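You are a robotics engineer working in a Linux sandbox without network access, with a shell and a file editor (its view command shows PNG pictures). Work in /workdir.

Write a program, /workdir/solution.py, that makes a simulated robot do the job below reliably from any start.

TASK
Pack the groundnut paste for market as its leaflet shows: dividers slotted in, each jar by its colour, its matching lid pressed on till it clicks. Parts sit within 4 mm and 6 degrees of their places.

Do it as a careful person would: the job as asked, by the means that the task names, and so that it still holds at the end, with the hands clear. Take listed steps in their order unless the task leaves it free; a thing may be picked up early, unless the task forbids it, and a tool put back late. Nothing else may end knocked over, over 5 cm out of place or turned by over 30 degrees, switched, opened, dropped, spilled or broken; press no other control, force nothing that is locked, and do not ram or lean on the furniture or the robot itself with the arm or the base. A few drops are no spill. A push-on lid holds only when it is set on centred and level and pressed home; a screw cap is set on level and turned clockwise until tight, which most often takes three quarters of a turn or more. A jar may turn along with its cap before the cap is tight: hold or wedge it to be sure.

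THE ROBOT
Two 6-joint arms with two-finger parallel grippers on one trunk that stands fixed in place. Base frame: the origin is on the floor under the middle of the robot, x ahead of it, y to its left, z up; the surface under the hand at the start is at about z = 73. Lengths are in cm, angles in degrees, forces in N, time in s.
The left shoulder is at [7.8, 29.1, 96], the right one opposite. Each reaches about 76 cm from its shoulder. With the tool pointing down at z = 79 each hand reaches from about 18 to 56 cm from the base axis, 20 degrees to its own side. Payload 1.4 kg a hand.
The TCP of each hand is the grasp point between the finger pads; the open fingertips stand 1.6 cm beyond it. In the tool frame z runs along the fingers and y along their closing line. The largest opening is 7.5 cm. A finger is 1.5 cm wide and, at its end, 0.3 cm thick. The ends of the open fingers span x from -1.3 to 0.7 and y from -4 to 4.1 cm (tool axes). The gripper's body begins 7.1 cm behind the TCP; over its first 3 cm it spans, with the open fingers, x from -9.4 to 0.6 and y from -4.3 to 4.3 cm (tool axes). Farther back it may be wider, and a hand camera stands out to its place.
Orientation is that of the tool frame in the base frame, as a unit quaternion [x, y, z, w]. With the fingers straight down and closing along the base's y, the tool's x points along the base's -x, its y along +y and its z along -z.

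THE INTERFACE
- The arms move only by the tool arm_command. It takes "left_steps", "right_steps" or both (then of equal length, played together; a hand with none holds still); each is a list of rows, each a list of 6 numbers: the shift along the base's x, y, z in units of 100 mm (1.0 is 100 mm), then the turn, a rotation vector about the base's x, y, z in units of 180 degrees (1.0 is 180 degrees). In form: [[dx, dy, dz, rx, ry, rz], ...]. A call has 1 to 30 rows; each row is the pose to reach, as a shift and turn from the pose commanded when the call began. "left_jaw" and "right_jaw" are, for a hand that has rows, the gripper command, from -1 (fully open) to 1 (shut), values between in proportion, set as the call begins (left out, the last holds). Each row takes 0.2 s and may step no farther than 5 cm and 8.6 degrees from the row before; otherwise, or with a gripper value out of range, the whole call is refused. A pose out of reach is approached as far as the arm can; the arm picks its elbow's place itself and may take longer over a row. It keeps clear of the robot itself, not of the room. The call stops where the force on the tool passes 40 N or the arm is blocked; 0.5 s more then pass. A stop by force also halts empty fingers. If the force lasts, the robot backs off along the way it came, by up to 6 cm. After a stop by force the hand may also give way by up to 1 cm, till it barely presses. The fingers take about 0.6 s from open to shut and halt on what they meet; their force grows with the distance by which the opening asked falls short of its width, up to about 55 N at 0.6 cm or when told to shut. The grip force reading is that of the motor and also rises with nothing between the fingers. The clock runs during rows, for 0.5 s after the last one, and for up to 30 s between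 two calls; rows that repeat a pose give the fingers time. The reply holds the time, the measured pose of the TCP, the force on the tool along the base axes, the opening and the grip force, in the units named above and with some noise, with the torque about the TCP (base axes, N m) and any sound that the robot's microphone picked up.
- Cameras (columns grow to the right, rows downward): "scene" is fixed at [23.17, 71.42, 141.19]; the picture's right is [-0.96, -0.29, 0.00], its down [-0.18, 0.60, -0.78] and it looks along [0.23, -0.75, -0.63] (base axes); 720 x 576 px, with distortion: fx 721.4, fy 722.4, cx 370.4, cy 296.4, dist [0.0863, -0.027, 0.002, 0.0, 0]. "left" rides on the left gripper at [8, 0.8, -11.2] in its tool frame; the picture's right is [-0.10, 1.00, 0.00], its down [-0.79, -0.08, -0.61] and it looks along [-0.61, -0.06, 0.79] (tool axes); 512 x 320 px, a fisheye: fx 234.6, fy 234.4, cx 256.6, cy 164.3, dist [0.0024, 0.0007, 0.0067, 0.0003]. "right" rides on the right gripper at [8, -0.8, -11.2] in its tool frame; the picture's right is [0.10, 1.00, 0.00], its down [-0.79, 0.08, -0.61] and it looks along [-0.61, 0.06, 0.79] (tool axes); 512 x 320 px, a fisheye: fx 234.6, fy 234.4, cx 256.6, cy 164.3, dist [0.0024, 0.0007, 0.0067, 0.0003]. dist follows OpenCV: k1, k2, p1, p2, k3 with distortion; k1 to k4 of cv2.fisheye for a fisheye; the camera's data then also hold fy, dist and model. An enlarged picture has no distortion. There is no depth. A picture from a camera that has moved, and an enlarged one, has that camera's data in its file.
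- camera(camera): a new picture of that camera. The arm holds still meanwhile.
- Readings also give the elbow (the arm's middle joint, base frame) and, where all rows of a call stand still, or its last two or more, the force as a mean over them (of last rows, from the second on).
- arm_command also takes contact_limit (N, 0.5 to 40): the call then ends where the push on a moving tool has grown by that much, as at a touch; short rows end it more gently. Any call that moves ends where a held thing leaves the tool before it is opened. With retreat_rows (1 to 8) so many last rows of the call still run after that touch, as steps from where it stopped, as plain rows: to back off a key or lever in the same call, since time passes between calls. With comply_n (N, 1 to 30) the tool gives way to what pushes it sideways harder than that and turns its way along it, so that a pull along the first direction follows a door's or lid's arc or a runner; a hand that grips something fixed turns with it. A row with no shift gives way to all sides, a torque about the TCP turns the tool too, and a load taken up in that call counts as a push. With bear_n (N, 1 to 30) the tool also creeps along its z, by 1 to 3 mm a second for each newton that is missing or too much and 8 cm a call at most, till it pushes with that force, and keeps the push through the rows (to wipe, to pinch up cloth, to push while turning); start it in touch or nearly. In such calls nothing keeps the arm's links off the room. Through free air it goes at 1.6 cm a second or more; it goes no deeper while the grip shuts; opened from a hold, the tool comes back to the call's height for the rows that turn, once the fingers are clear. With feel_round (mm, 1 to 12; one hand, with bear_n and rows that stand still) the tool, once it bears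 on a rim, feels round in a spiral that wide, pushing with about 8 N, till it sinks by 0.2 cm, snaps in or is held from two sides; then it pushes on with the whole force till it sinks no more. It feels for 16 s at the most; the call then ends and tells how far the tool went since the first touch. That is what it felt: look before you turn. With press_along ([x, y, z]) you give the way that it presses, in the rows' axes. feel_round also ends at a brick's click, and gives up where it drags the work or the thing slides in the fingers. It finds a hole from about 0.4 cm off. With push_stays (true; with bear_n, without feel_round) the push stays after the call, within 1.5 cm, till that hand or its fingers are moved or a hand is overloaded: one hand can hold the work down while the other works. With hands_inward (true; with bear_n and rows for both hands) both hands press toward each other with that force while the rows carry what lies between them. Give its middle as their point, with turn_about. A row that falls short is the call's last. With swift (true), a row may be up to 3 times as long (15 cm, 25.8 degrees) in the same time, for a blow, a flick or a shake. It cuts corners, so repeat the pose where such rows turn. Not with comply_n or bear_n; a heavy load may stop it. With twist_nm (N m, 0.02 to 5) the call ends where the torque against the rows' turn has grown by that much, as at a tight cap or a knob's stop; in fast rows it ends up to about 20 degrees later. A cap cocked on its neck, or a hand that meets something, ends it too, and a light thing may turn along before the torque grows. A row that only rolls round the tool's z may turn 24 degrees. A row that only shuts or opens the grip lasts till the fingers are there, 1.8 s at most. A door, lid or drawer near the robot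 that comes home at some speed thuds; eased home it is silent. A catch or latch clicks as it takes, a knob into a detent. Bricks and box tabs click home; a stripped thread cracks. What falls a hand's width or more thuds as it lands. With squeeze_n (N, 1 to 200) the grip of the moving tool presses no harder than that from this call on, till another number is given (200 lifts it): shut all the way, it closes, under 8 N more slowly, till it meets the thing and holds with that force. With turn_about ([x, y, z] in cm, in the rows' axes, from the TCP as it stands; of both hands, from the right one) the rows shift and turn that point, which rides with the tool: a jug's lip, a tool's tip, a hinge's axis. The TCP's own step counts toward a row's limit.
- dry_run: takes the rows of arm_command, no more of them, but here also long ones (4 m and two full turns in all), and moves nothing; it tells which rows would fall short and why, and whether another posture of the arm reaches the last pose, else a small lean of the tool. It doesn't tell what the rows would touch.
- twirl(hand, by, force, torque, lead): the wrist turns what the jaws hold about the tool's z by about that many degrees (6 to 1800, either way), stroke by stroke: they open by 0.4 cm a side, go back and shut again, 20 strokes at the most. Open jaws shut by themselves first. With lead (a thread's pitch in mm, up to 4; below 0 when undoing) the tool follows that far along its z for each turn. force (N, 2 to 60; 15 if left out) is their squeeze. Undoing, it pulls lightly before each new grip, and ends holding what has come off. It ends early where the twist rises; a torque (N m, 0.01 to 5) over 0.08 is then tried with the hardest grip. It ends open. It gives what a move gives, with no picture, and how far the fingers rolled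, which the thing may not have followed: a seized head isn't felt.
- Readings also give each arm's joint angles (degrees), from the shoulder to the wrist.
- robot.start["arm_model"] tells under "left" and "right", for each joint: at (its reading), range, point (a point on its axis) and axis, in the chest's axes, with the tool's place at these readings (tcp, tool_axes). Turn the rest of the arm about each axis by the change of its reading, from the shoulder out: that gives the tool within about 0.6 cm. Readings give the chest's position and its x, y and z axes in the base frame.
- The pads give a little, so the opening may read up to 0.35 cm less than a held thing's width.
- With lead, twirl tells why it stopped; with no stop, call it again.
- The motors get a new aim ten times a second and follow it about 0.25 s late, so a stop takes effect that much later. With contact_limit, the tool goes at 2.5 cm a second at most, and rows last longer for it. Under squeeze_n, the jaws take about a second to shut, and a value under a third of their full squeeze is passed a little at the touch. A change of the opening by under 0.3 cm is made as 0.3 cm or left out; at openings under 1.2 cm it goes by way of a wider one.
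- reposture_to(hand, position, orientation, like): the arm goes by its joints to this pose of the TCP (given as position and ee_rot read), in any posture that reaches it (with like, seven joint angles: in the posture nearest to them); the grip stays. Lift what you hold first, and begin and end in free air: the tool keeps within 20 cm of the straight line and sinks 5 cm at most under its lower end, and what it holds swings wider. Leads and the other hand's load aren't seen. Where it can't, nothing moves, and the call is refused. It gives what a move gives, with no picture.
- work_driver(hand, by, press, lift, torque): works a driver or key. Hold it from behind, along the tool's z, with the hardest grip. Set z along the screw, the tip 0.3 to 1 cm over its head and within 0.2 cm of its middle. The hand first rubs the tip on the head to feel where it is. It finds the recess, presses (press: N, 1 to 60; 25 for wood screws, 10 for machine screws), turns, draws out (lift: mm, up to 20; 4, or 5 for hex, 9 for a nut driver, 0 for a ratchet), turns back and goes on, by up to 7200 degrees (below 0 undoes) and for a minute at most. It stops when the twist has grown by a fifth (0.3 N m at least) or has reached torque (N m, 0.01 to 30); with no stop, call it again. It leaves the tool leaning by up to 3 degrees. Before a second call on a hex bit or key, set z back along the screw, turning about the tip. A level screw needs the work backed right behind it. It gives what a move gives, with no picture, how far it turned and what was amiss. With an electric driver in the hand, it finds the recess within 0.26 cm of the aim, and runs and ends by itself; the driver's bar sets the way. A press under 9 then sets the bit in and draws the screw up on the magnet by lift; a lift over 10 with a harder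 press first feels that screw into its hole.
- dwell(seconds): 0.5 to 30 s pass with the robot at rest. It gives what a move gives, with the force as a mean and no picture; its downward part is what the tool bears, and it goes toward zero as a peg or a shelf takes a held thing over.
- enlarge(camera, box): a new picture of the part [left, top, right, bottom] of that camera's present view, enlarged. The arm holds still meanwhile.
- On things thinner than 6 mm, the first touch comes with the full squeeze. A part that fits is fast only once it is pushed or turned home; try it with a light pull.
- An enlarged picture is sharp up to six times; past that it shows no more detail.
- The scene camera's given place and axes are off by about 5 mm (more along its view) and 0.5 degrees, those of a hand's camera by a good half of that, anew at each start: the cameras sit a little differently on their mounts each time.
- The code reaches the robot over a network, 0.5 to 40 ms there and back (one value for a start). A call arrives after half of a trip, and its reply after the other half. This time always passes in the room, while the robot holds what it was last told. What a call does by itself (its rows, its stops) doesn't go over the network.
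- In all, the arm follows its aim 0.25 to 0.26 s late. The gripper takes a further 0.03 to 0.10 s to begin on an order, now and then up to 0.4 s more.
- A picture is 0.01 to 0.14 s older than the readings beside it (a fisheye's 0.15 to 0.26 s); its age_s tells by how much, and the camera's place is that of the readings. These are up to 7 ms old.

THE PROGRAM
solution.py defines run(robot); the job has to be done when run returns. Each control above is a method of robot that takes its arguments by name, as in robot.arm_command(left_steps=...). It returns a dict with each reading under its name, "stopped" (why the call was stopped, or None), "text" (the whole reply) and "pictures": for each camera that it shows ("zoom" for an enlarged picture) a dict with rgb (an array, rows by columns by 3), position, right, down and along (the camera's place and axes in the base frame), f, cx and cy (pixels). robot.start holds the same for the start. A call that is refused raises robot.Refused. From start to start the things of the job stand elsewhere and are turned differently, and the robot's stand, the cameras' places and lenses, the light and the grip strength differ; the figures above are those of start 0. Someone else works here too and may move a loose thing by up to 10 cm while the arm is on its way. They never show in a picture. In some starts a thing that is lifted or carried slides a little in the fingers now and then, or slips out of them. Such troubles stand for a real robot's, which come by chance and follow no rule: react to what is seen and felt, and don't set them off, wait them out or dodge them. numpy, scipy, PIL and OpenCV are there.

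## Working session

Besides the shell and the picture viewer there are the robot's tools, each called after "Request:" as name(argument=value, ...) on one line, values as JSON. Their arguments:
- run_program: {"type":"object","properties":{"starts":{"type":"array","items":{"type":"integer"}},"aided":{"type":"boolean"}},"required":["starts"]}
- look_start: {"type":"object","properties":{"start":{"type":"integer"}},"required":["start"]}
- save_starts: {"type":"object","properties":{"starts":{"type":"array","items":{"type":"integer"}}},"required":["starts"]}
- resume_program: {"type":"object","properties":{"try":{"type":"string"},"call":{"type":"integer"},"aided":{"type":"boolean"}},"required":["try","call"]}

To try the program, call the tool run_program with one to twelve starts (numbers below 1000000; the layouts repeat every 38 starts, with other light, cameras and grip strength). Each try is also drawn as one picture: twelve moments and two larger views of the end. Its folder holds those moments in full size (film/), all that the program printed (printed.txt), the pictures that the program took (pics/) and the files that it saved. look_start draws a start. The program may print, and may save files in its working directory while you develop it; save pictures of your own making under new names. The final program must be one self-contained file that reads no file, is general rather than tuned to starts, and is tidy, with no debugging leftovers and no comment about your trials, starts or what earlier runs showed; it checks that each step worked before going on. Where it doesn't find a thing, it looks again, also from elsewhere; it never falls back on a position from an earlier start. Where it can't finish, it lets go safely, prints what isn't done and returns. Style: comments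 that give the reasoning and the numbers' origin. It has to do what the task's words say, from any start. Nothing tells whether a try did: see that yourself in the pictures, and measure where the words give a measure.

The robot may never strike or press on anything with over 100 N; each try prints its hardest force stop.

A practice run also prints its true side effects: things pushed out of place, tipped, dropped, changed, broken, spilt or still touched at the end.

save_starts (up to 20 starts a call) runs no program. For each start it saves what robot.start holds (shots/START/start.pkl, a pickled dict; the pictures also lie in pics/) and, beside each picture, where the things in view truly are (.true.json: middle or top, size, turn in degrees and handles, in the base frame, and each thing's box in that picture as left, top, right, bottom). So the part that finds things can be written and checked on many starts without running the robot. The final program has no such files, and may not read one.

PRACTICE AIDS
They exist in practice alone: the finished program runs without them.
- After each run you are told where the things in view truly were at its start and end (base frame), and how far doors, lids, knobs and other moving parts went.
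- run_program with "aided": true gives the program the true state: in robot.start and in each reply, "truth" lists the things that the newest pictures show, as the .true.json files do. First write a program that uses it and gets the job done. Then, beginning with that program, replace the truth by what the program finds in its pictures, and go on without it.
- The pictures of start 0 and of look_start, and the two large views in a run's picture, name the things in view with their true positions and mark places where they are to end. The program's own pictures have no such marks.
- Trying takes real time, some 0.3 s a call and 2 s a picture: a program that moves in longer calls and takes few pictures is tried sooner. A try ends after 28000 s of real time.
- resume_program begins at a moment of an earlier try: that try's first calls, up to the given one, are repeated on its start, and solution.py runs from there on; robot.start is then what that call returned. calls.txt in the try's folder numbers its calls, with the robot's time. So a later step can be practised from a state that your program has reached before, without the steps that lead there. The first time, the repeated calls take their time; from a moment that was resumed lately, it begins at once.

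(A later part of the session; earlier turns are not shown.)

```bash
cd /workdir/dev; wc -l src/*.py dbg.py; cat src/00_head.py src/10_geom.py src/20_shapes.py
```

```text
   20 src/00_head.py
  186 src/10_geom.py
  113 src/20_shapes.py
  252 src/30_vision.py
  101 src/35_search.py
  206 src/40_arm.py
  120 src/50_world.py
  120 src/60_plan.py
  219 src/70_survey.py
  233 src/80_skills.py
  104 src/90_job.py
  100 dbg.py
 1774 total
"""Pack a market crate of groundnut paste as its leaflet shows.

The order is the leaflet's: the long divider, the two short ones, the red jars
along the red wall, the yellow jars along the yellow wall, the red lids, the
yellow lids.

The slots leave 1 mm of play, while the hands truly lie up to 1 cm and 6 degrees
from their readings. So the scene camera only gives a rough map, and every grasp
and every setting down is steered by the hand's own camera, which sees the held
part and its place in one picture. Lengths are in cm and angles in degrees.
"""
import contextlib
import itertools

import cv2
import numpy as np
from scipy.optimize import linear_sum_assignment
from scipy.spatial import ConvexHull
from scipy.spatial.transform import Rotation


# ---------------------------------------------------------------------------
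# Rigid poses, as 4 x 4 matrices
# ---------------------------------------------------------------------------

UP = np.array([0.0, 0.0, 1.0])
inv, norm = np.linalg.inv, np.linalg.norm


def sin(angle):
    return np.sin(np.radians(angle))


def cos(angle):
    return np.cos(np.radians(angle))


def wrap(angle):
    return (angle + 180.0) % 360.0 - 180.0


def bearing(v):
    return np.degrees(np.arctan2(v[1], v[0]))


def toward(angle):
    return np.array([cos(angle), sin(angle), 0.0])


def unit(v):
    return v / np.maximum(norm(v, axis=-1, keepdims=True), 1e-9)


def turn(axis, angle):
    """Rotation matrix about the x, y or z axis (0, 1 or 2)."""
    i, j = (axis + 1) % 3, (axis + 2) % 3
    R = np.eye(3)
    R[i, i] = R[j, j] = cos(angle)
    R[j, i] = sin(angle)
    R[i, j] = -R[j, i]
    return R


def rotation(vector):
    return Rotation.from_rotvec(vector, degrees=True).as_matrix()


def rotvec(R):
    return Rotation.from_matrix(R).as_rotvec(degrees=True)


def pose(p=(0, 0, 0), R=np.eye(3)):
    T = np.eye(4)
    T[:3, :3], T[:3, 3] = R, p
    return T


def flat(x, y, z, yaw=0.0):
    return pose((x, y, z), turn(2, yaw))


def apply(T, points):
    return np.asarray(points, float) @ T[:3, :3].T + T[:3, 3]


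def shifted(T, shift):
    return pose(shift) @ T


def raised(T, height):
    return shifted(T, UP * height)


def yaw_of(T):
    return bearing(T[:3, 0])


def tilt_of(T):
    return np.degrees(np.arccos(np.clip(T[2, 2], -1, 1)))


def twist(v, pivot):
    """The motion that turns by v[:3] about the pivot and shifts by v[3:]."""
    R = rotation(v[:3])
    return pose(pivot + v[3:] - R @ pivot, R)


def between(A, B, t):
    R = rotation(t * rotvec(B[:3, :3] @ A[:3, :3].T)) @ A[:3, :3]
    return pose(A[:3, 3] + t * (B[:3, 3] - A[:3, 3]), R)


def gap(A, B):
    """Distance and angle between two poses."""
    return norm(B[:3, 3] - A[:3, 3]), norm(rotvec(B[:3, :3] @ A[:3, :3].T))


def righting(axis):
    """The smallest rotation that sets this axis upright."""
    about = np.cross(axis, UP)
    return rotation(unit(about) * np.degrees(np.arctan2(norm(about), axis[2])))


# ---------------------------------------------------------------------------
# Solids: each can be hit by rays and can list points along its edges
# ---------------------------------------------------------------------------

EDGE_STEP = 0.45


class Block:
    """A convex solid with flat faces, whose edges are rounded by `bevel`."""

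    def __init__(self, corners, stuff, bevel=0.0):
        self.corners = np.array(corners, float)
        self.stuff = self.top = stuff
        self.planes = np.unique(ConvexHull(self.corners).equations.round(6), axis=0)
        on = abs(self.corners @ self.planes[:, :3].T + self.planes[:, 3]) < 1e-4
        rows = []
        for a, b in itertools.combinations(range(len(self.corners)), 2):
            faces = self.planes[on[a] & on[b], :3]
            if len(faces) == 2 and faces[0] @ faces[1] < 0.9:
                span = self.corners[b] - self.corners[a]
                n = max(1, round(norm(span) / EDGE_STEP))
                rows += [(self.corners[a] + span * (i + 0.5) / n, unit(span), *faces, np.full(3, bevel))
                         for i in range(n)]
        self._edges = np.array(rows).transpose(1, 0, 2)

    def edges(self, eye):
        """Points, tangents, the normals of the two faces that meet there, and the rounding."""
        return self._edges

    def hit(self, eye, rays):
        """Distance along each ray to the solid (inf for a miss), and the normal there."""
        slope = rays @ self.planes[:, :3].T
        slope[abs(slope) < 1e-9] = 1e-9
        t = -(self.planes[:, :3] @ eye + self.planes[:, 3]) / slope
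        entries = np.where(slope < 0, t, -np.inf)
        enter, leave = entries.max(1), np.where(slope > 0, t, np.inf).min(1)
        return np.where((enter < leave) & (enter > 0), enter, np.inf), self.planes[entries.argmax(1), :3]

    def distance(self, points):
        return (points @ self.planes[:, :3].T + self.planes[:, 3]).max(1)


def box(xs, ys, zs, stuff, bevel=0.0):
    return Block(list(itertools.product(xs, ys, zs)), stuff, bevel)


class Drum:
    """An upright cylinder round the z axis."""

    def __init__(self, radius, zs, stuff, top=None, bevel=(0.0, 0.0)):
        self.radius, self.zs, self.stuff, self.top, self.bevel = radius, zs, stuff, top or stuff, bevel
        self.corners = np.array(list(itertools.product((-radius, radius), (-radius, radius), zs)))

    def edges(self, eye):
        around = np.array([toward(a) for a in np.arange(0, 360, 9)])
        rows = [(self.radius * n + z * UP, np.cross(UP, n), n, sign * UP, np.full(3, bevel))
                for z, sign, bevel in zip(self.zs, (-1, 1), self.bevel) for n in around]
        if norm(eye[:2]) > self.radius:
            half = np.degrees(np.arccos(self.radius / norm(eye[:2])))
            count = round((self.zs[1] - self.zs[0]) / EDGE_STEP)
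            for n in (toward(bearing(eye) + half), toward(bearing(eye) - half)):
                for i in range(count):
                    z = self.zs[0] + (self.zs[1] - self.zs[0]) * (i + 0.5) / count
                    rows.append((self.radius * n + z * UP, UP, n, n, np.zeros(3)))
        return np.array(rows).transpose(1, 0, 2)

    def hit(self, eye, rays):
        a = np.maximum((rays[:, :2] ** 2).sum(1), 1e-12)
        b = rays[:, :2] @ eye[:2]
        square = b * b - a * (eye[:2] @ eye[:2] - self.radius ** 2)
        root = np.sqrt(np.maximum(square, 0))
        climb = np.where(abs(rays[:, 2]) < 1e-9, 1e-9, rays[:, 2])
        caps = (np.array(self.zs)[:, None] - eye[2]) / climb
        side, cap = (-b - root) / a, caps.min(0)
        enter, leave = np.maximum(side, cap), np.minimum((-b + root) / a, caps.max(0))
        normal = np.where((cap > side)[:, None], -np.sign(climb)[:, None] * UP,
                          unit((eye + rays * side[:, None]) * [1, 1, 0]))
        return np.where((square > 0) & (enter < leave) & (enter > 0), enter, np.inf), normal

    def distance(self, points):
        return np.maximum(norm(points[:, :2], axis=1) - self.radius,
                          np.maximum(self.zs[0] - points[:, 2], points[:, 2] - self.zs[1]))


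# ---------------------------------------------------------------------------
# The things of the job. Their sizes were measured in enlarged pictures.
# ---------------------------------------------------------------------------

TABLE = 73.0
# The crate: x runs along it, y toward its red wall, z up from the table.
CRATE_X, CRATE_Y, RIM = 10.7, 7.4, 4.6
WALL, LINER, FLOOR, SLOT = 0.6, 0.5, 0.9, 0.8
CROSS_X = 3.3           # the short dividers' slots lie this far from the middle
CELL_X, CELL_Y = 6.6, 3.3
# Dividers: x runs along them, z up from their lower edge.
LONG, SHORT, BOARD, BOARD_H = 20.0, 13.4, 0.6, 3.6
LENGTH = {"long": LONG, "short": SHORT}
RACK_PITCH, RACK_FLOOR = 4.2, 0.8
JAR_R, JAR_H, NECK_R, FOIL_R, SHOULDER, LABEL = 2.7, 6.2, 2.35, 2.15, 4.95, (1.3, 4.45)
LID_R, LID_H = 2.75, 1.6
LID_SEAT = 4.95         # a lid that is home has its lower edge on the jar's shoulder
# The leaflet is an A3 sheet that leans back by 30 degrees; x runs away from the robot.
LEAFLET_Y, LEAFLET_BACK, LEAFLET_H = 21.0, 15.0, 26.0

# Each stuff's colour as log(R/G) and log(G/B): these hardly change with the
# light, and only the difference between two stuffs is ever used.
STUFFS = {
    "table": (0.28, 0.10), "wood": (0.30, 0.35), "pale": (0.20, 0.30), "red": (1.15, -0.15),
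    "yellow": (0.25, 1.45), "paste": (0.48, 0.75), "foil": (0.0, -0.15), "dark": (0.0, -0.15),
    "paper": (0.0, -0.1), "hidden": (0.0, 0.0),
}
STUFF_ID = {name: i for i, name in enumerate(STUFFS)}
CHROMA = np.array(list(STUFFS.values()))


def crate_shape():
    x, y, zs = CRATE_X - WALL, CRATE_Y - WALL, (FLOOR, RIM)
    parts = [box((-CRATE_X, CRATE_X), (-CRATE_Y, CRATE_Y), (0, FLOOR), "wood", 0.05)]
    for s, paint in ((1, "red"), (-1, "yellow")):
        parts.append(box((-CRATE_X, CRATE_X), (s * y, s * CRATE_Y), zs, paint, 0.05))
        parts.append(box((s * x, s * CRATE_X), (-y, y), zs, "wood", 0.05))
        for xs in ((-x, -CROSS_X - SLOT / 2), (-CROSS_X + SLOT / 2, CROSS_X - SLOT / 2), (CROSS_X + SLOT / 2, x)):
            parts.append(box(xs, (s * (y - LINER), s * y), zs, "wood", 0.1))
        for ys in ((LINER - y, -SLOT / 2), (SLOT / 2, y - LINER)):
            parts.append(box((s * (x - LINER), s * x), ys, zs, "wood", 0.1))
    return parts


def divider_shape(length):
    """The long one is notched twice from above, a short one once from below."""
    ys, half, end = (-BOARD / 2, BOARD / 2), BOARD_H / 2, length / 2
    notches, whole, cut = ((-CROSS_X, CROSS_X), (0, half), (half, BOARD_H)) if length == LONG else \
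        ((0,), (half, BOARD_H), (0, half))
    stops = [-end] + [x + s * SLOT / 2 for x in notches for s in (-1, 1)] + [end]
    return [box((-end, end), ys, whole, "pale")] + [box(xs, ys, cut, "pale") for xs in zip(stops[::2], stops[1::2])]


def jar_shape(colour):
    return [Drum(JAR_R, (0, LABEL[0]), "paste", bevel=(0.15, 0)), Drum(JAR_R, LABEL, colour),
            Drum(JAR_R, (LABEL[1], SHOULDER), "paste", bevel=(0, 0.2)),
            Drum(NECK_R, (SHOULDER, JAR_H - 0.01), "paste", bevel=(0, 0.2)),
            Drum(FOIL_R, (JAR_H - 0.01, JAR_H), "paste", "foil")]


def lid_shape(colour):
    return [Drum(LID_R, (0, LID_H), colour, bevel=(0.05, 0.1))]


def rack_shape():
    rails = [box((-5, 5), (k * RACK_PITCH + s * 0.4, k * RACK_PITCH + s * 0.9), (RACK_FLOOR, 1.8), "table")
             for k in (-1, 0, 1) for s in (-1, 1)]
    return [box((-5, 5), (-5.5, 5.5), (0, RACK_FLOOR), "table")] + rails


CRATE = crate_shape()
LEAFLET = [Block([(x, s * LEAFLET_Y, z) for x, z in ((0, 0), (LEAFLET_BACK, 0), (LEAFLET_BACK, LEAFLET_H))
                  for s in (-1, 1)], "paper")]
SHAPES = {"crate": lambda _: CRATE, "leaflet": lambda _: LEAFLET, "rack": lambda _: rack_shape(),
          "long": lambda _: divider_shape(LONG), "short": lambda _: divider_shape(SHORT),
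          "jar": jar_shape, "lid": lid_shape}
ROUND = ("jar", "lid")
# Plainer solids, for keeping clear of things.
HULLS = {
    "crate": [box((-CRATE_X, CRATE_X), (-CRATE_Y, CRATE_Y), (0, FLOOR), "wood")]
    + [box((-CRATE_X, CRATE_X), (s * CRATE_Y, s * (CRATE_Y - WALL - LINER)), (0, RIM), "wood") for s in (-1, 1)]
    + [box((s * CRATE_X, s * (CRATE_X - WALL - LINER)), (-CRATE_Y, CRATE_Y), (0, RIM), "wood") for s in (-1, 1)],
    "leaflet": LEAFLET,
    "rack": [box((-5, 5), (-5.5, 5.5), (0, 1.8), "wood")],
    "long": [box((-LONG / 2, LONG / 2), (-BOARD / 2, BOARD / 2), (0, BOARD_H), "pale")],
    "short": [box((-SHORT / 2, SHORT / 2), (-BOARD / 2, BOARD / 2), (0, BOARD_H), "pale")],
    "jar": [Drum(JAR_R, (0, JAR_H), "paste")],
    "lid": [Drum(LID_R, (0, LID_H), "paste")],
}


def finger_shape(side, stuff, grow=0.0):
    """A finger in tool axes with its pad on the plane y = 0, as a tip and a root.

    Each level gives z, the far end of the finger along x, and its thickness.
    """
    levels = [(1.55, -0.4, 0.25), (-1.3, -3.1, 0.8), (-5.3, -8.0, 2.4), (-6.4, -9.2, 2.4)]
    rings = [[(x, side * y, z + (grow if z > 0 else 0)) for x in (0.65 + grow, back - grow) for y in (-grow, thick + grow)]
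             for z, back, thick in levels]
    return [Block(rings[0] + rings[1], stuff), Block(rings[1] + rings[2] + rings[3], stuff)]


PINCH = (0.0, 0.0, 0.8)     # where the pads meet what they hold
FINGERS = {side: finger_shape(side, "dark") for side in (-1, 1)}
FINGER_MASKS = {side: finger_shape(side, "hidden", 0.15) for side in (-1, 1)}
PALM_MASK = [box((-9.4, 0.9), (-6.4, 6.4), (-25, -6.0), "hidden")]


def hand_mask(tool, opening):
    """The bodies by which a hand hides things from its own camera."""
    return [(tool, PALM_MASK)] + [(tool @ pose((0, s * opening / 2, 0)), FINGER_MASKS[s]) for s in (-1, 1)]
```

```bash
cd /workdir/dev; cat src/30_vision.py src/35_search.py
```

```text
# ---------------------------------------------------------------------------
# Fitting solids to pictures
# ---------------------------------------------------------------------------

class View:
    """A picture with its camera's pose (x right, y down, z along)."""

    def __init__(self, picture):
        axes = np.array([picture["right"], picture["down"], picture["along"]], float).T
        self.T = pose(picture["position"], Rotation.from_matrix(axes).as_matrix())
        self.f = np.array([picture["f"], picture.get("fy", picture["f"])], float)
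        self.centre = np.array([picture["cx"], picture["cy"]], float)
        self.dist, self.model = picture.get("dist"), picture.get("model")
        self.rgb = cv2.GaussianBlur(np.asarray(picture["rgb"], np.float32), (0, 0), 0.7)
        self.size = np.array(self.rgb.shape[1::-1])
        # Of a hand's camera: the arm's joint readings, and the bodies of the hand.
        self.joints, self.hand = None, []

    def project(self, points):
        """Pixels of points of the base frame; those behind the camera land far outside."""
        Y = apply(inv(self.T), points)
        xy = Y[..., :2] / np.maximum(Y[..., 2:], 0.05)
        r2 = np.minimum((xy ** 2).sum(-1, keepdims=True), 400)
        if self.model == "fisheye":
            angle = np.arctan(np.sqrt(r2))
            xy = unit(xy) * angle * (1 + sum(k * angle ** (2 * i + 2) for i, k in enumerate(self.dist)))
        elif self.dist is not None:
            k1, k2, p1, p2, k3 = self.dist
            r2, x, y = np.minimum(r2, 1), xy[..., :1], xy[..., 1:]
            xy = xy * (1 + k1 * r2 + k2 * r2 ** 2 + k3 * r2 ** 3) + np.concatenate(
                [2 * p1 * x * y + p2 * (r2 + 2 * x * x), p1 * (r2 + 2 * y * y) + 2 * p2 * x * y], -1)
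        return np.where(Y[..., 2:] > 0.5, xy * self.f + self.centre, -1e4)

    def inside(self, pixels, margin=0):
        return ((pixels >= margin) & (pixels <= self.size - 1 - margin)).all(-1)


def sample(image, pixels):
    """The image's values at an array of pixels (any shape, x and y last)."""
    flat_pixels = pixels.reshape(-1, 2).astype(np.float32)
    # cv2.remap takes maps of under 32767 rows and columns, so they are folded.
    padded = np.zeros((-(-len(flat_pixels) // 1024) * 1024, 2), np.float32)
    padded[:len(flat_pixels)] = flat_pixels
    values = cv2.remap(image, padded.reshape(-1, 1024, 2), None, cv2.INTER_LINEAR, borderMode=cv2.BORDER_REPLICATE)
    return values.reshape(len(padded), -1)[:len(flat_pixels)].reshape(pixels.shape[:-1] + image.shape[2:])


def features(rgb):
    """Log brightness and the two log colour ratios; the 8 calms the grain of dark pixels."""
    r, g, b = np.moveaxis(np.log(rgb + 8.0), -1, 0)
    return np.stack([(r + g) / 2, r - g, g - b], -1)


def cast(scene, eye, rays):
    """What each ray meets first in a scene of (pose, solids): distance, stuff, normal, index of the body."""
    far = np.full(len(rays), np.inf)
    stuff, normal, body = np.zeros(len(rays), int), np.tile(UP, (len(rays), 1)), np.full(len(rays), -1)
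    for index, (T, solids) in enumerate(scene):
        local_eye, local_rays = apply(inv(T), eye), rays @ T[:3, :3]
        for solid in solids:
            t, n = solid.hit(local_eye, local_rays)
            nearer = t < far
            if nearer.any():
                far[nearer], normal[nearer], body[nearer] = t[nearer], n[nearer] @ T[:3, :3].T, index
                stuff[nearer] = np.where(n[nearer, 2] > 0.9, STUFF_ID[solid.top], STUFF_ID[solid.stuff])
    return far, stuff, normal, body


class Outline:
    """The edges of some bodies that a view should show, and the change of colour across each."""

    def __init__(self, view, bodies, others):
        eye = view.T[:3, 3]
        points, tangents, outward = [], [], []
        for T, solids in bodies:
            local_eye = apply(inv(T), eye)
            for solid in solids:
                X, t, n1, n2, bevel = solid.edges(local_eye)
                sight = unit(X - local_eye)
                front1, front2 = (n1 * sight).sum(1) < 1e-3, (n2 * sight).sum(1) < 1e-3
                # A rounded edge shows where the line of sight grazes it or, seen
                # from the front, in the middle of its rounding.
                out = unit(np.cross(sight, t))
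                out *= np.sign((out * (n1 + n2)).sum(1))[:, None]
                out = np.where((front1 & front2)[:, None], unit(n1 + n2), out)
                X, corner = X + bevel * (out - n1 - n2), X + 0.02 * (n1 + n2)
                points.append(apply(T, X[front1 | front2]))
                tangents.append(t[front1 | front2] @ T[:3, :3].T)
                outward.append(apply(T, corner[front1 | front2]))
        X, t, corner = np.vstack(points), np.vstack(tangents), np.vstack(outward)
        scene = list(bodies) + list(others) + view.hand
        keep = np.flatnonzero(view.inside(view.project(X), 4))
        keep = keep[cast(scene, eye, unit(corner[keep] - eye))[0] > norm(corner[keep] - eye, axis=1) - 0.2]
        # Coinciding edges of touching solids count once.
        keep = keep[np.unique(np.round(np.c_[X[keep] / 0.12, abs(t[keep]) * 2]), axis=0, return_index=True)[1]]
        X, t = X[keep], t[keep]
        depth = norm(X - eye, axis=1)
        across = np.cross(unit(X - eye), t)
        slant = norm(across, axis=1)
        aside = unit(across) * np.maximum(0.09, 1.5 * depth / view.f[0])[:, None]
        (far_a, stuff_a, normal_a, body_a), (far_b, stuff_b, normal_b, body_b) = (
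            cast(scene, eye, unit(X + s * aside - eye)) for s in (-1, 1))
        own = ((body_a >= 0) & (body_a < len(bodies))) | ((body_b >= 0) & (body_b < len(bodies)))
        with np.errstate(invalid="ignore"):
            differs = (stuff_a != stuff_b) | ((normal_a * normal_b).sum(1) < 0.6) | (abs(far_a - far_b) > 1.5)
        keep = (own & differs & (np.minimum(far_a, far_b) > depth - 2.0) & (slant > 0.2)
                & (stuff_a != STUFF_ID["hidden"]) & (stuff_b != STUFF_ID["hidden"]))
        self.view, self.points, self.tangents, self.aside = view, X[keep], t[keep], aside[keep]
        self.step = CHROMA[stuff_b[keep]] - CHROMA[stuff_a[keep]]
        self.coloured = norm(self.step, axis=1) > 0.4
        # Bare wood is brighter than the table and the fingers; elsewhere the sign is unknown.
        light = [np.isin(s[keep], (STUFF_ID["pale"], STUFF_ID["wood"])) for s in (stuff_a, stuff_b)]
        pale_top = [(s[keep] == STUFF_ID["pale"]) & (n[keep, 2] > 0.8) for s, n in ((stuff_a, normal_a), (stuff_b, normal_b))]
        dark = [s[keep] == STUFF_ID["dark"] for s in (stuff_a, stuff_b)]
        self.sign = np.sign(pale_top[1] * 1.0 - pale_top[0] + (light[1] & dark[0]) - (light[0] & dark[1]))

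    def linearise(self, motion, pivot):
        """Pixels, edge normals, edge lengths and the pixels' change with a further twist."""
        X = apply(motion, self.points)
        pixels = self.view.project(X)
        along = self.view.project(X + self.tangents @ motion[:3, :3].T * 0.05) - pixels
        normals = unit(along[:, ::-1] * [-1, 1])
        normals *= np.sign(((self.view.project(X + self.aside) - pixels) * normals).sum(1))[:, None]
        change = np.stack([(self.view.project(apply(twist(e * 0.01, pivot), X)) - pixels) / 0.01 for e in np.eye(6)], -1)
        return pixels, normals, norm(along, axis=1) * EDGE_STEP / 0.05, change

    def match(self, jump):
        """How well a jump of features (..., edges, 3) suits each edge, from 0 to 1."""
        size = np.maximum((self.step ** 2).sum(1), 1e-6)
        by_colour = np.clip((jump[..., 1:] * self.step).sum(-1) / size / 0.5, 0, 1)
        contrast = np.where(self.sign == 0, norm(jump, axis=-1), jump[..., 0] * self.sign)
        return np.where(self.coloured, by_colour, np.clip(contrast / 0.3, 0, 1) * np.where(self.sign == 0, 0.4, 0.7))

    def peaks(self, pixels, normals, lengths, reach):
        """The four best steps of colour across each edge within reach: offsets (px) and weights."""
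        offsets = np.arange(-reach - 3, reach + 4)
        along = normals[:, ::-1] * [-1, 1] * np.minimum(lengths, 14)[:, None]
        grid = (pixels[:, None, None] + offsets[:, None, None] * normals[:, None, None]
                + np.linspace(-0.4, 0.4, 5)[:, None] * along[:, None, None])
        profile = sample(self.view.rgb, grid).mean(2)
        slope = norm(profile[:, 2:] - profile[:, :-2], axis=-1)[:, 1:-1]
        before, here, after = slope[:, :-2], slope[:, 1:-1], slope[:, 2:]
        tone = features(profile)
        weight = self.match((tone[:, 5:-1] - tone[:, 1:-5]).transpose(1, 0, 2)).T
        weight = weight * ((here >= before) & (here > after)) * self.view.inside(grid[:, 3:-3, 2], 2)
        exact = offsets[3:-3] + np.clip(0.5 * (after - before) / np.maximum(2 * here - before - after, 1e-6), -0.5, 0.5)
        best = np.argsort(-weight, 1)[:, :4]
        return np.take_along_axis(exact, best, 1), np.take_along_axis(weight, best, 1)


class Fit:
    """Finds the common motion of some bodies that lays their edges on those in the views.

    The motion is a twist about the pivot. `spread` (6 x k) holds its independent
    standard deviations as columns, so a fit can be tied to a plane or an axis.
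    `others` are bodies that stay put and only hide things or lie behind them.
    """

    def __init__(self, views, bodies, others, pivot, spread, seed=0):
        self.views, self.bodies, self.others, self.pivot, self.spread = views, bodies, others, pivot, spread
        self.z = np.zeros(spread.shape[1])      # the motion, in units of the spread's columns
        self.cov = np.eye(len(self.z))
        self.score, self.count = 0.0, 0         # the share and the number of the edge pieces that were found
        self._search(np.random.default_rng(seed))
        for reach in (7, 4):
            self._refine(reach)

    @property
    def motion(self):
        return twist(self.spread @ self.z, self.pivot)

    def _outlines(self):
        moved = [(self.motion @ T, solids) for T, solids in self.bodies]
        return [o for o in (Outline(view, moved, self.others) for view in self.views) if len(o.points)]

    def _linearise(self, outline):
        pixels, normals, lengths, change = outline.linearise(np.eye(4), self.pivot + (self.spread @ self.z)[3:])
        return pixels, normals, lengths, change @ self.spread

    def _search(self, rng):
        """Cross-entropy search: draw motions, keep the best, and look at ever finer detail."""
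        root = np.eye(len(self.z)) * 1.3
        tones = {id(view): features(view.rgb) for view in self.views}
        for stage in range(9):
            if stage % 3 == 0:
                start = self.z
                found = [(o, *self._linearise(o)) for o in self._outlines()]
            if not found:
                return
            draws = self.z + rng.standard_normal((400, len(self.z))) @ root.T
            draws[0] = self.z
            total, edges = np.zeros(len(draws)), 0
            for outline, pixels, normals, _, change in found:
                scatter = np.median(norm(np.einsum("ni,nij->nj", normals, change) @ root, axis=1))
                width = float(np.clip(scatter * 0.35, 1.5, 7))
                tone = cv2.GaussianBlur(tones[id(outline.view)], (0, 0), width * 0.6)
                at = pixels + (change @ (draws - start).T).transpose(2, 0, 1)
                jump = sample(tone, at + width * normals) - sample(tone, at - width * normals)
                total += (outline.match(jump) * outline.view.inside(at)).sum(1)
                edges += len(pixels)
            total = total / edges - 0.002 * (draws ** 2).sum(1)
            best = draws[np.argsort(-total)[:30]]
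            self.z = best[:12].mean(0)
            root = np.linalg.cholesky(0.8 * np.atleast_2d(np.cov(best.T)) + 0.2 * root @ root.T)

    def _refine(self, reach):
        """Least squares on the nearest suitable steps of colour, with a window that narrows."""
        rows, offsets, weights, ideal = [], [], [], []
        for outline in self._outlines():
            pixels, normals, lengths, change = self._linearise(outline)
            offset, weight = outline.peaks(pixels, normals, lengths, reach)
            rows.append(np.einsum("ni,nij->nj", normals, change))
            offsets.append(offset)
            weights.append(weight)
            ideal.append(np.where(outline.coloured, 1.0, np.where(outline.sign == 0, 0.4, 0.7)))
        if not rows:
            self.score, self.count = 0.0, 0
            return
        J, offset, weight, ideal = np.vstack(rows), np.vstack(offsets), np.vstack(weights), np.concatenate(ideal)
        step = np.zeros(len(self.z))
        for window in np.geomspace(reach / 2, 0.9, 8):
            miss = offset - (J @ step)[:, None]
            share = weight * np.exp(-0.5 * (miss / window) ** 2)
            trust = share.max(1) * share.sum(1) / (share.sum(1) + 0.05) / max(window, 1.2) ** 2
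            target = (share * offset).sum(1) / np.maximum(share.sum(1), 1e-9)
            info = J.T @ (J * trust[:, None]) + np.eye(len(self.z))
            step = np.linalg.solve(info, J.T @ (trust * target) - self.z)
        self.z, self.cov = self.z + step, inv(info)
        found = (weight * (abs(offset - (J @ step)[:, None]) < 1.6)).max(1)
        self.score, self.count = found.sum() / (ideal.sum() + 2), int((found > 0.2).sum())


def spread(turns, shifts):
    """Independent deviations about and along the base's axes, as columns; zeros are left out."""
    columns = np.diag(np.r_[np.broadcast_to(turns, 3), np.broadcast_to(shifts, 3)].astype(float))
    return columns[:, columns.any(0)]


def best_fit(views, bodies, others, pivot, spreads, enough):
    """Fits within ever wider spreads until the score is enough. Gives the best fit and its spread's index.

    Too narrow a spread may lay the edges on neighbouring ones, which shows as a
    middling score or as a motion of many standard deviations.
    """
    ranked = []
    for index, columns in enumerate(spreads):
        fit = Fit(views, bodies, others, pivot, columns, index)
        ranked.append((fit.score - 0.004 * max(0, fit.z @ fit.z - 9) - 0.02 * index, fit, index))
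        if ranked[-1][0] > enough:
            break
    return max(ranked, key=lambda entry: entry[0])[1:]


# ---------------------------------------------------------------------------
# Searching the whole bench for likely places, which a fit then has to confirm
# ---------------------------------------------------------------------------

GRID = 0.4
# All of the table that an arm can reach, and a little more.
GROUND = np.dstack(np.meshgrid(np.arange(10, 90, GRID), np.arange(-52, 52, GRID), [TABLE], indexing="ij"))


def strip(first, last, y):
    return [(x, y) for x in np.arange(first, last + 0.01, GRID)]


def rings(*radii):
    return [radius * toward(a)[:2] for radius in radii for a in range(0, 360, 15)]


def signs(thing, *load):
    """What a thing looks like from above: (look, height, spots, the share of them that must look so)."""
    kind, colour = thing.kind, thing.colour
    if kind == "lid":
        return [(colour, LID_H, rings(0.8, 1.6, 2.3), 1.0), ("not " + colour, LID_H, rings(3.3), 0.7)]
    if kind == "jar":
        # Rays to the plane of the label's lower edge cross the label on the near side only.
        return [("grey", JAR_H, rings(0.7, 1.3, 1.8), 1.0), ("not grey", JAR_H, rings(2.7), 1.0),
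                (colour, LABEL[0] + 0.3, rings(1.7, 2.4), 0.3)]
    if kind == "crate":
        x, y = CRATE_X - 0.5, CRATE_Y - WALL / 2
        return [("near red", RIM, strip(-x, x, y), 1.0), ("near yellow", RIM, strip(-x, x, -y), 1.0),
                ("not near red", RIM, strip(-x - 4, -x - 2, y) + strip(x + 2, x + 4, y) + strip(-x, x, y - 3), 1.0),
                ("not near yellow", RIM, strip(-x, x, 3 - y) + strip(-x, x, -y - 5), 1.0)]
    if kind == "leaflet":
        edge = [(0, y) for y in np.arange(-LEAFLET_Y, LEAFLET_Y, GRID)]
        beyond = [(0.6, s * (LEAFLET_Y + y)) for s in (-1, 1) for y in (0.8, 1.2, 1.6)]
        return [("paper", 0.3, np.add(edge, (0.6, 0)), 1.0), ("not paper", 0, np.add(edge, (-0.6, 0)), 1.0),
                ("not paper", 0.3, beyond, 1.0)]
    # A rack shows by the top edges of the dividers in it.
    top, edges, beside = RACK_FLOOR + BOARD_H, [], []
    for divider in load:
        half, y = LENGTH[divider.kind] / 2 - 0.3, (inv(thing.T) @ divider.T)[1, 3]
        edges.append(("near pale", top, strip(-half, half, y), 1.0))
        beside += strip(-half, half, y + 1.4) + strip(-half, half, y - 1.4)
        edges.append(("not pale", top, [(s * (half + x), y) for s in (-1, 1) for x in (1.5, 3.0)], 0.7))
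    return edges + [("not pale", top, beside, 0.45)]


class Overview:
    """Lays a view onto level planes and slides the signs of a thing over them."""

    def __init__(self, view):
        self.view = view
        # Colours are judged against the table's, which takes out the light and the camera's cast.
        tone, pixels = features(view.rgb), view.project(GROUND[30:140:3, 40:220:3])
        ground = sample(tone, pixels[view.inside(pixels)])
        ground = ground[ground[:, 1] > 0.1]
        light, red, yellow = np.moveaxis(tone - (np.median(ground, 0) if len(ground) else 0), -1, 0)

        def over(value, low, high):
            return np.clip((value - low) / (high - low), 0, 1).astype(np.float32)

        # The limits lie halfway between the colours measured on the table and on each stuff.
        grey = over(-red, 0.07, 0.17) * over(-yellow, 0.03, 0.15)
        self.looks = {"red": over(red, 0.2, 0.4) * over(-yellow, -0.4, -0.2), "yellow": over(yellow, 0.35, 0.6),
                      "grey": grey, "paper": grey * over(light, 0.3, 0.6),
                      "pale": over(light, 0.3, 0.55) * over(yellow, -0.15, -0.05) * over(-yellow, -0.7, -0.5)}

    def layer(self, look, height):
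        pixels = self.view.project(GROUND + height * UP)
        words = look.split()
        layer = sample(self.looks[words[-1]], pixels) * self.view.inside(pixels)
        if "near" in words:
            layer = cv2.dilate(layer, np.ones((3, 3)))
        return 1 - layer if "not" in words else layer

    def propose(self, family):
        """The likeliest poses of the first of these things, best first, as (likeness, pose)."""
        kind = family[0].kind
        groups = [(self.layer(look, height), np.array(spots), share) for look, height, spots, share in signs(*family)]
        yaws = (0,) if kind in ROUND else np.arange(-8, 9, 1) if kind == "leaflet" else np.arange(-180, 180, 4)
        best, best_yaw = np.zeros(GROUND.shape[:2], np.float32), np.zeros(GROUND.shape[:2])
        for yaw in yaws:
            likeness = 1.0
            for layer, spots, share in groups:
                cells = np.rint(spots @ turn(2, yaw)[:2, :2].T / GRID).astype(int)
                reach = abs(cells).max()
                kernel = np.zeros((2 * reach + 1,) * 2, np.float32)
                np.add.at(kernel, tuple((cells + reach).T), 1 / len(cells))
                likeness = likeness * np.minimum(cv2.filter2D(layer, -1, kernel, borderType=cv2.BORDER_CONSTANT) / share, 1)
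            best_yaw[likeness > best] = yaw
            best = np.maximum(best, likeness)
        found = []
        while len(found) < 6 and best.max() > 0.25:
            spot = GROUND.reshape(-1, 3)[best.argmax()]
            away = norm(GROUND - spot, axis=-1)
            # The middle of a flat peak.
            peak = GROUND[(away < 1.5) & (best > 0.95 * best.max())].mean(0)
            found.append((best.max(), flat(*peak, best_yaw.flat[best.argmax()])))
            best[away < 3.5] = 0
        return found
```

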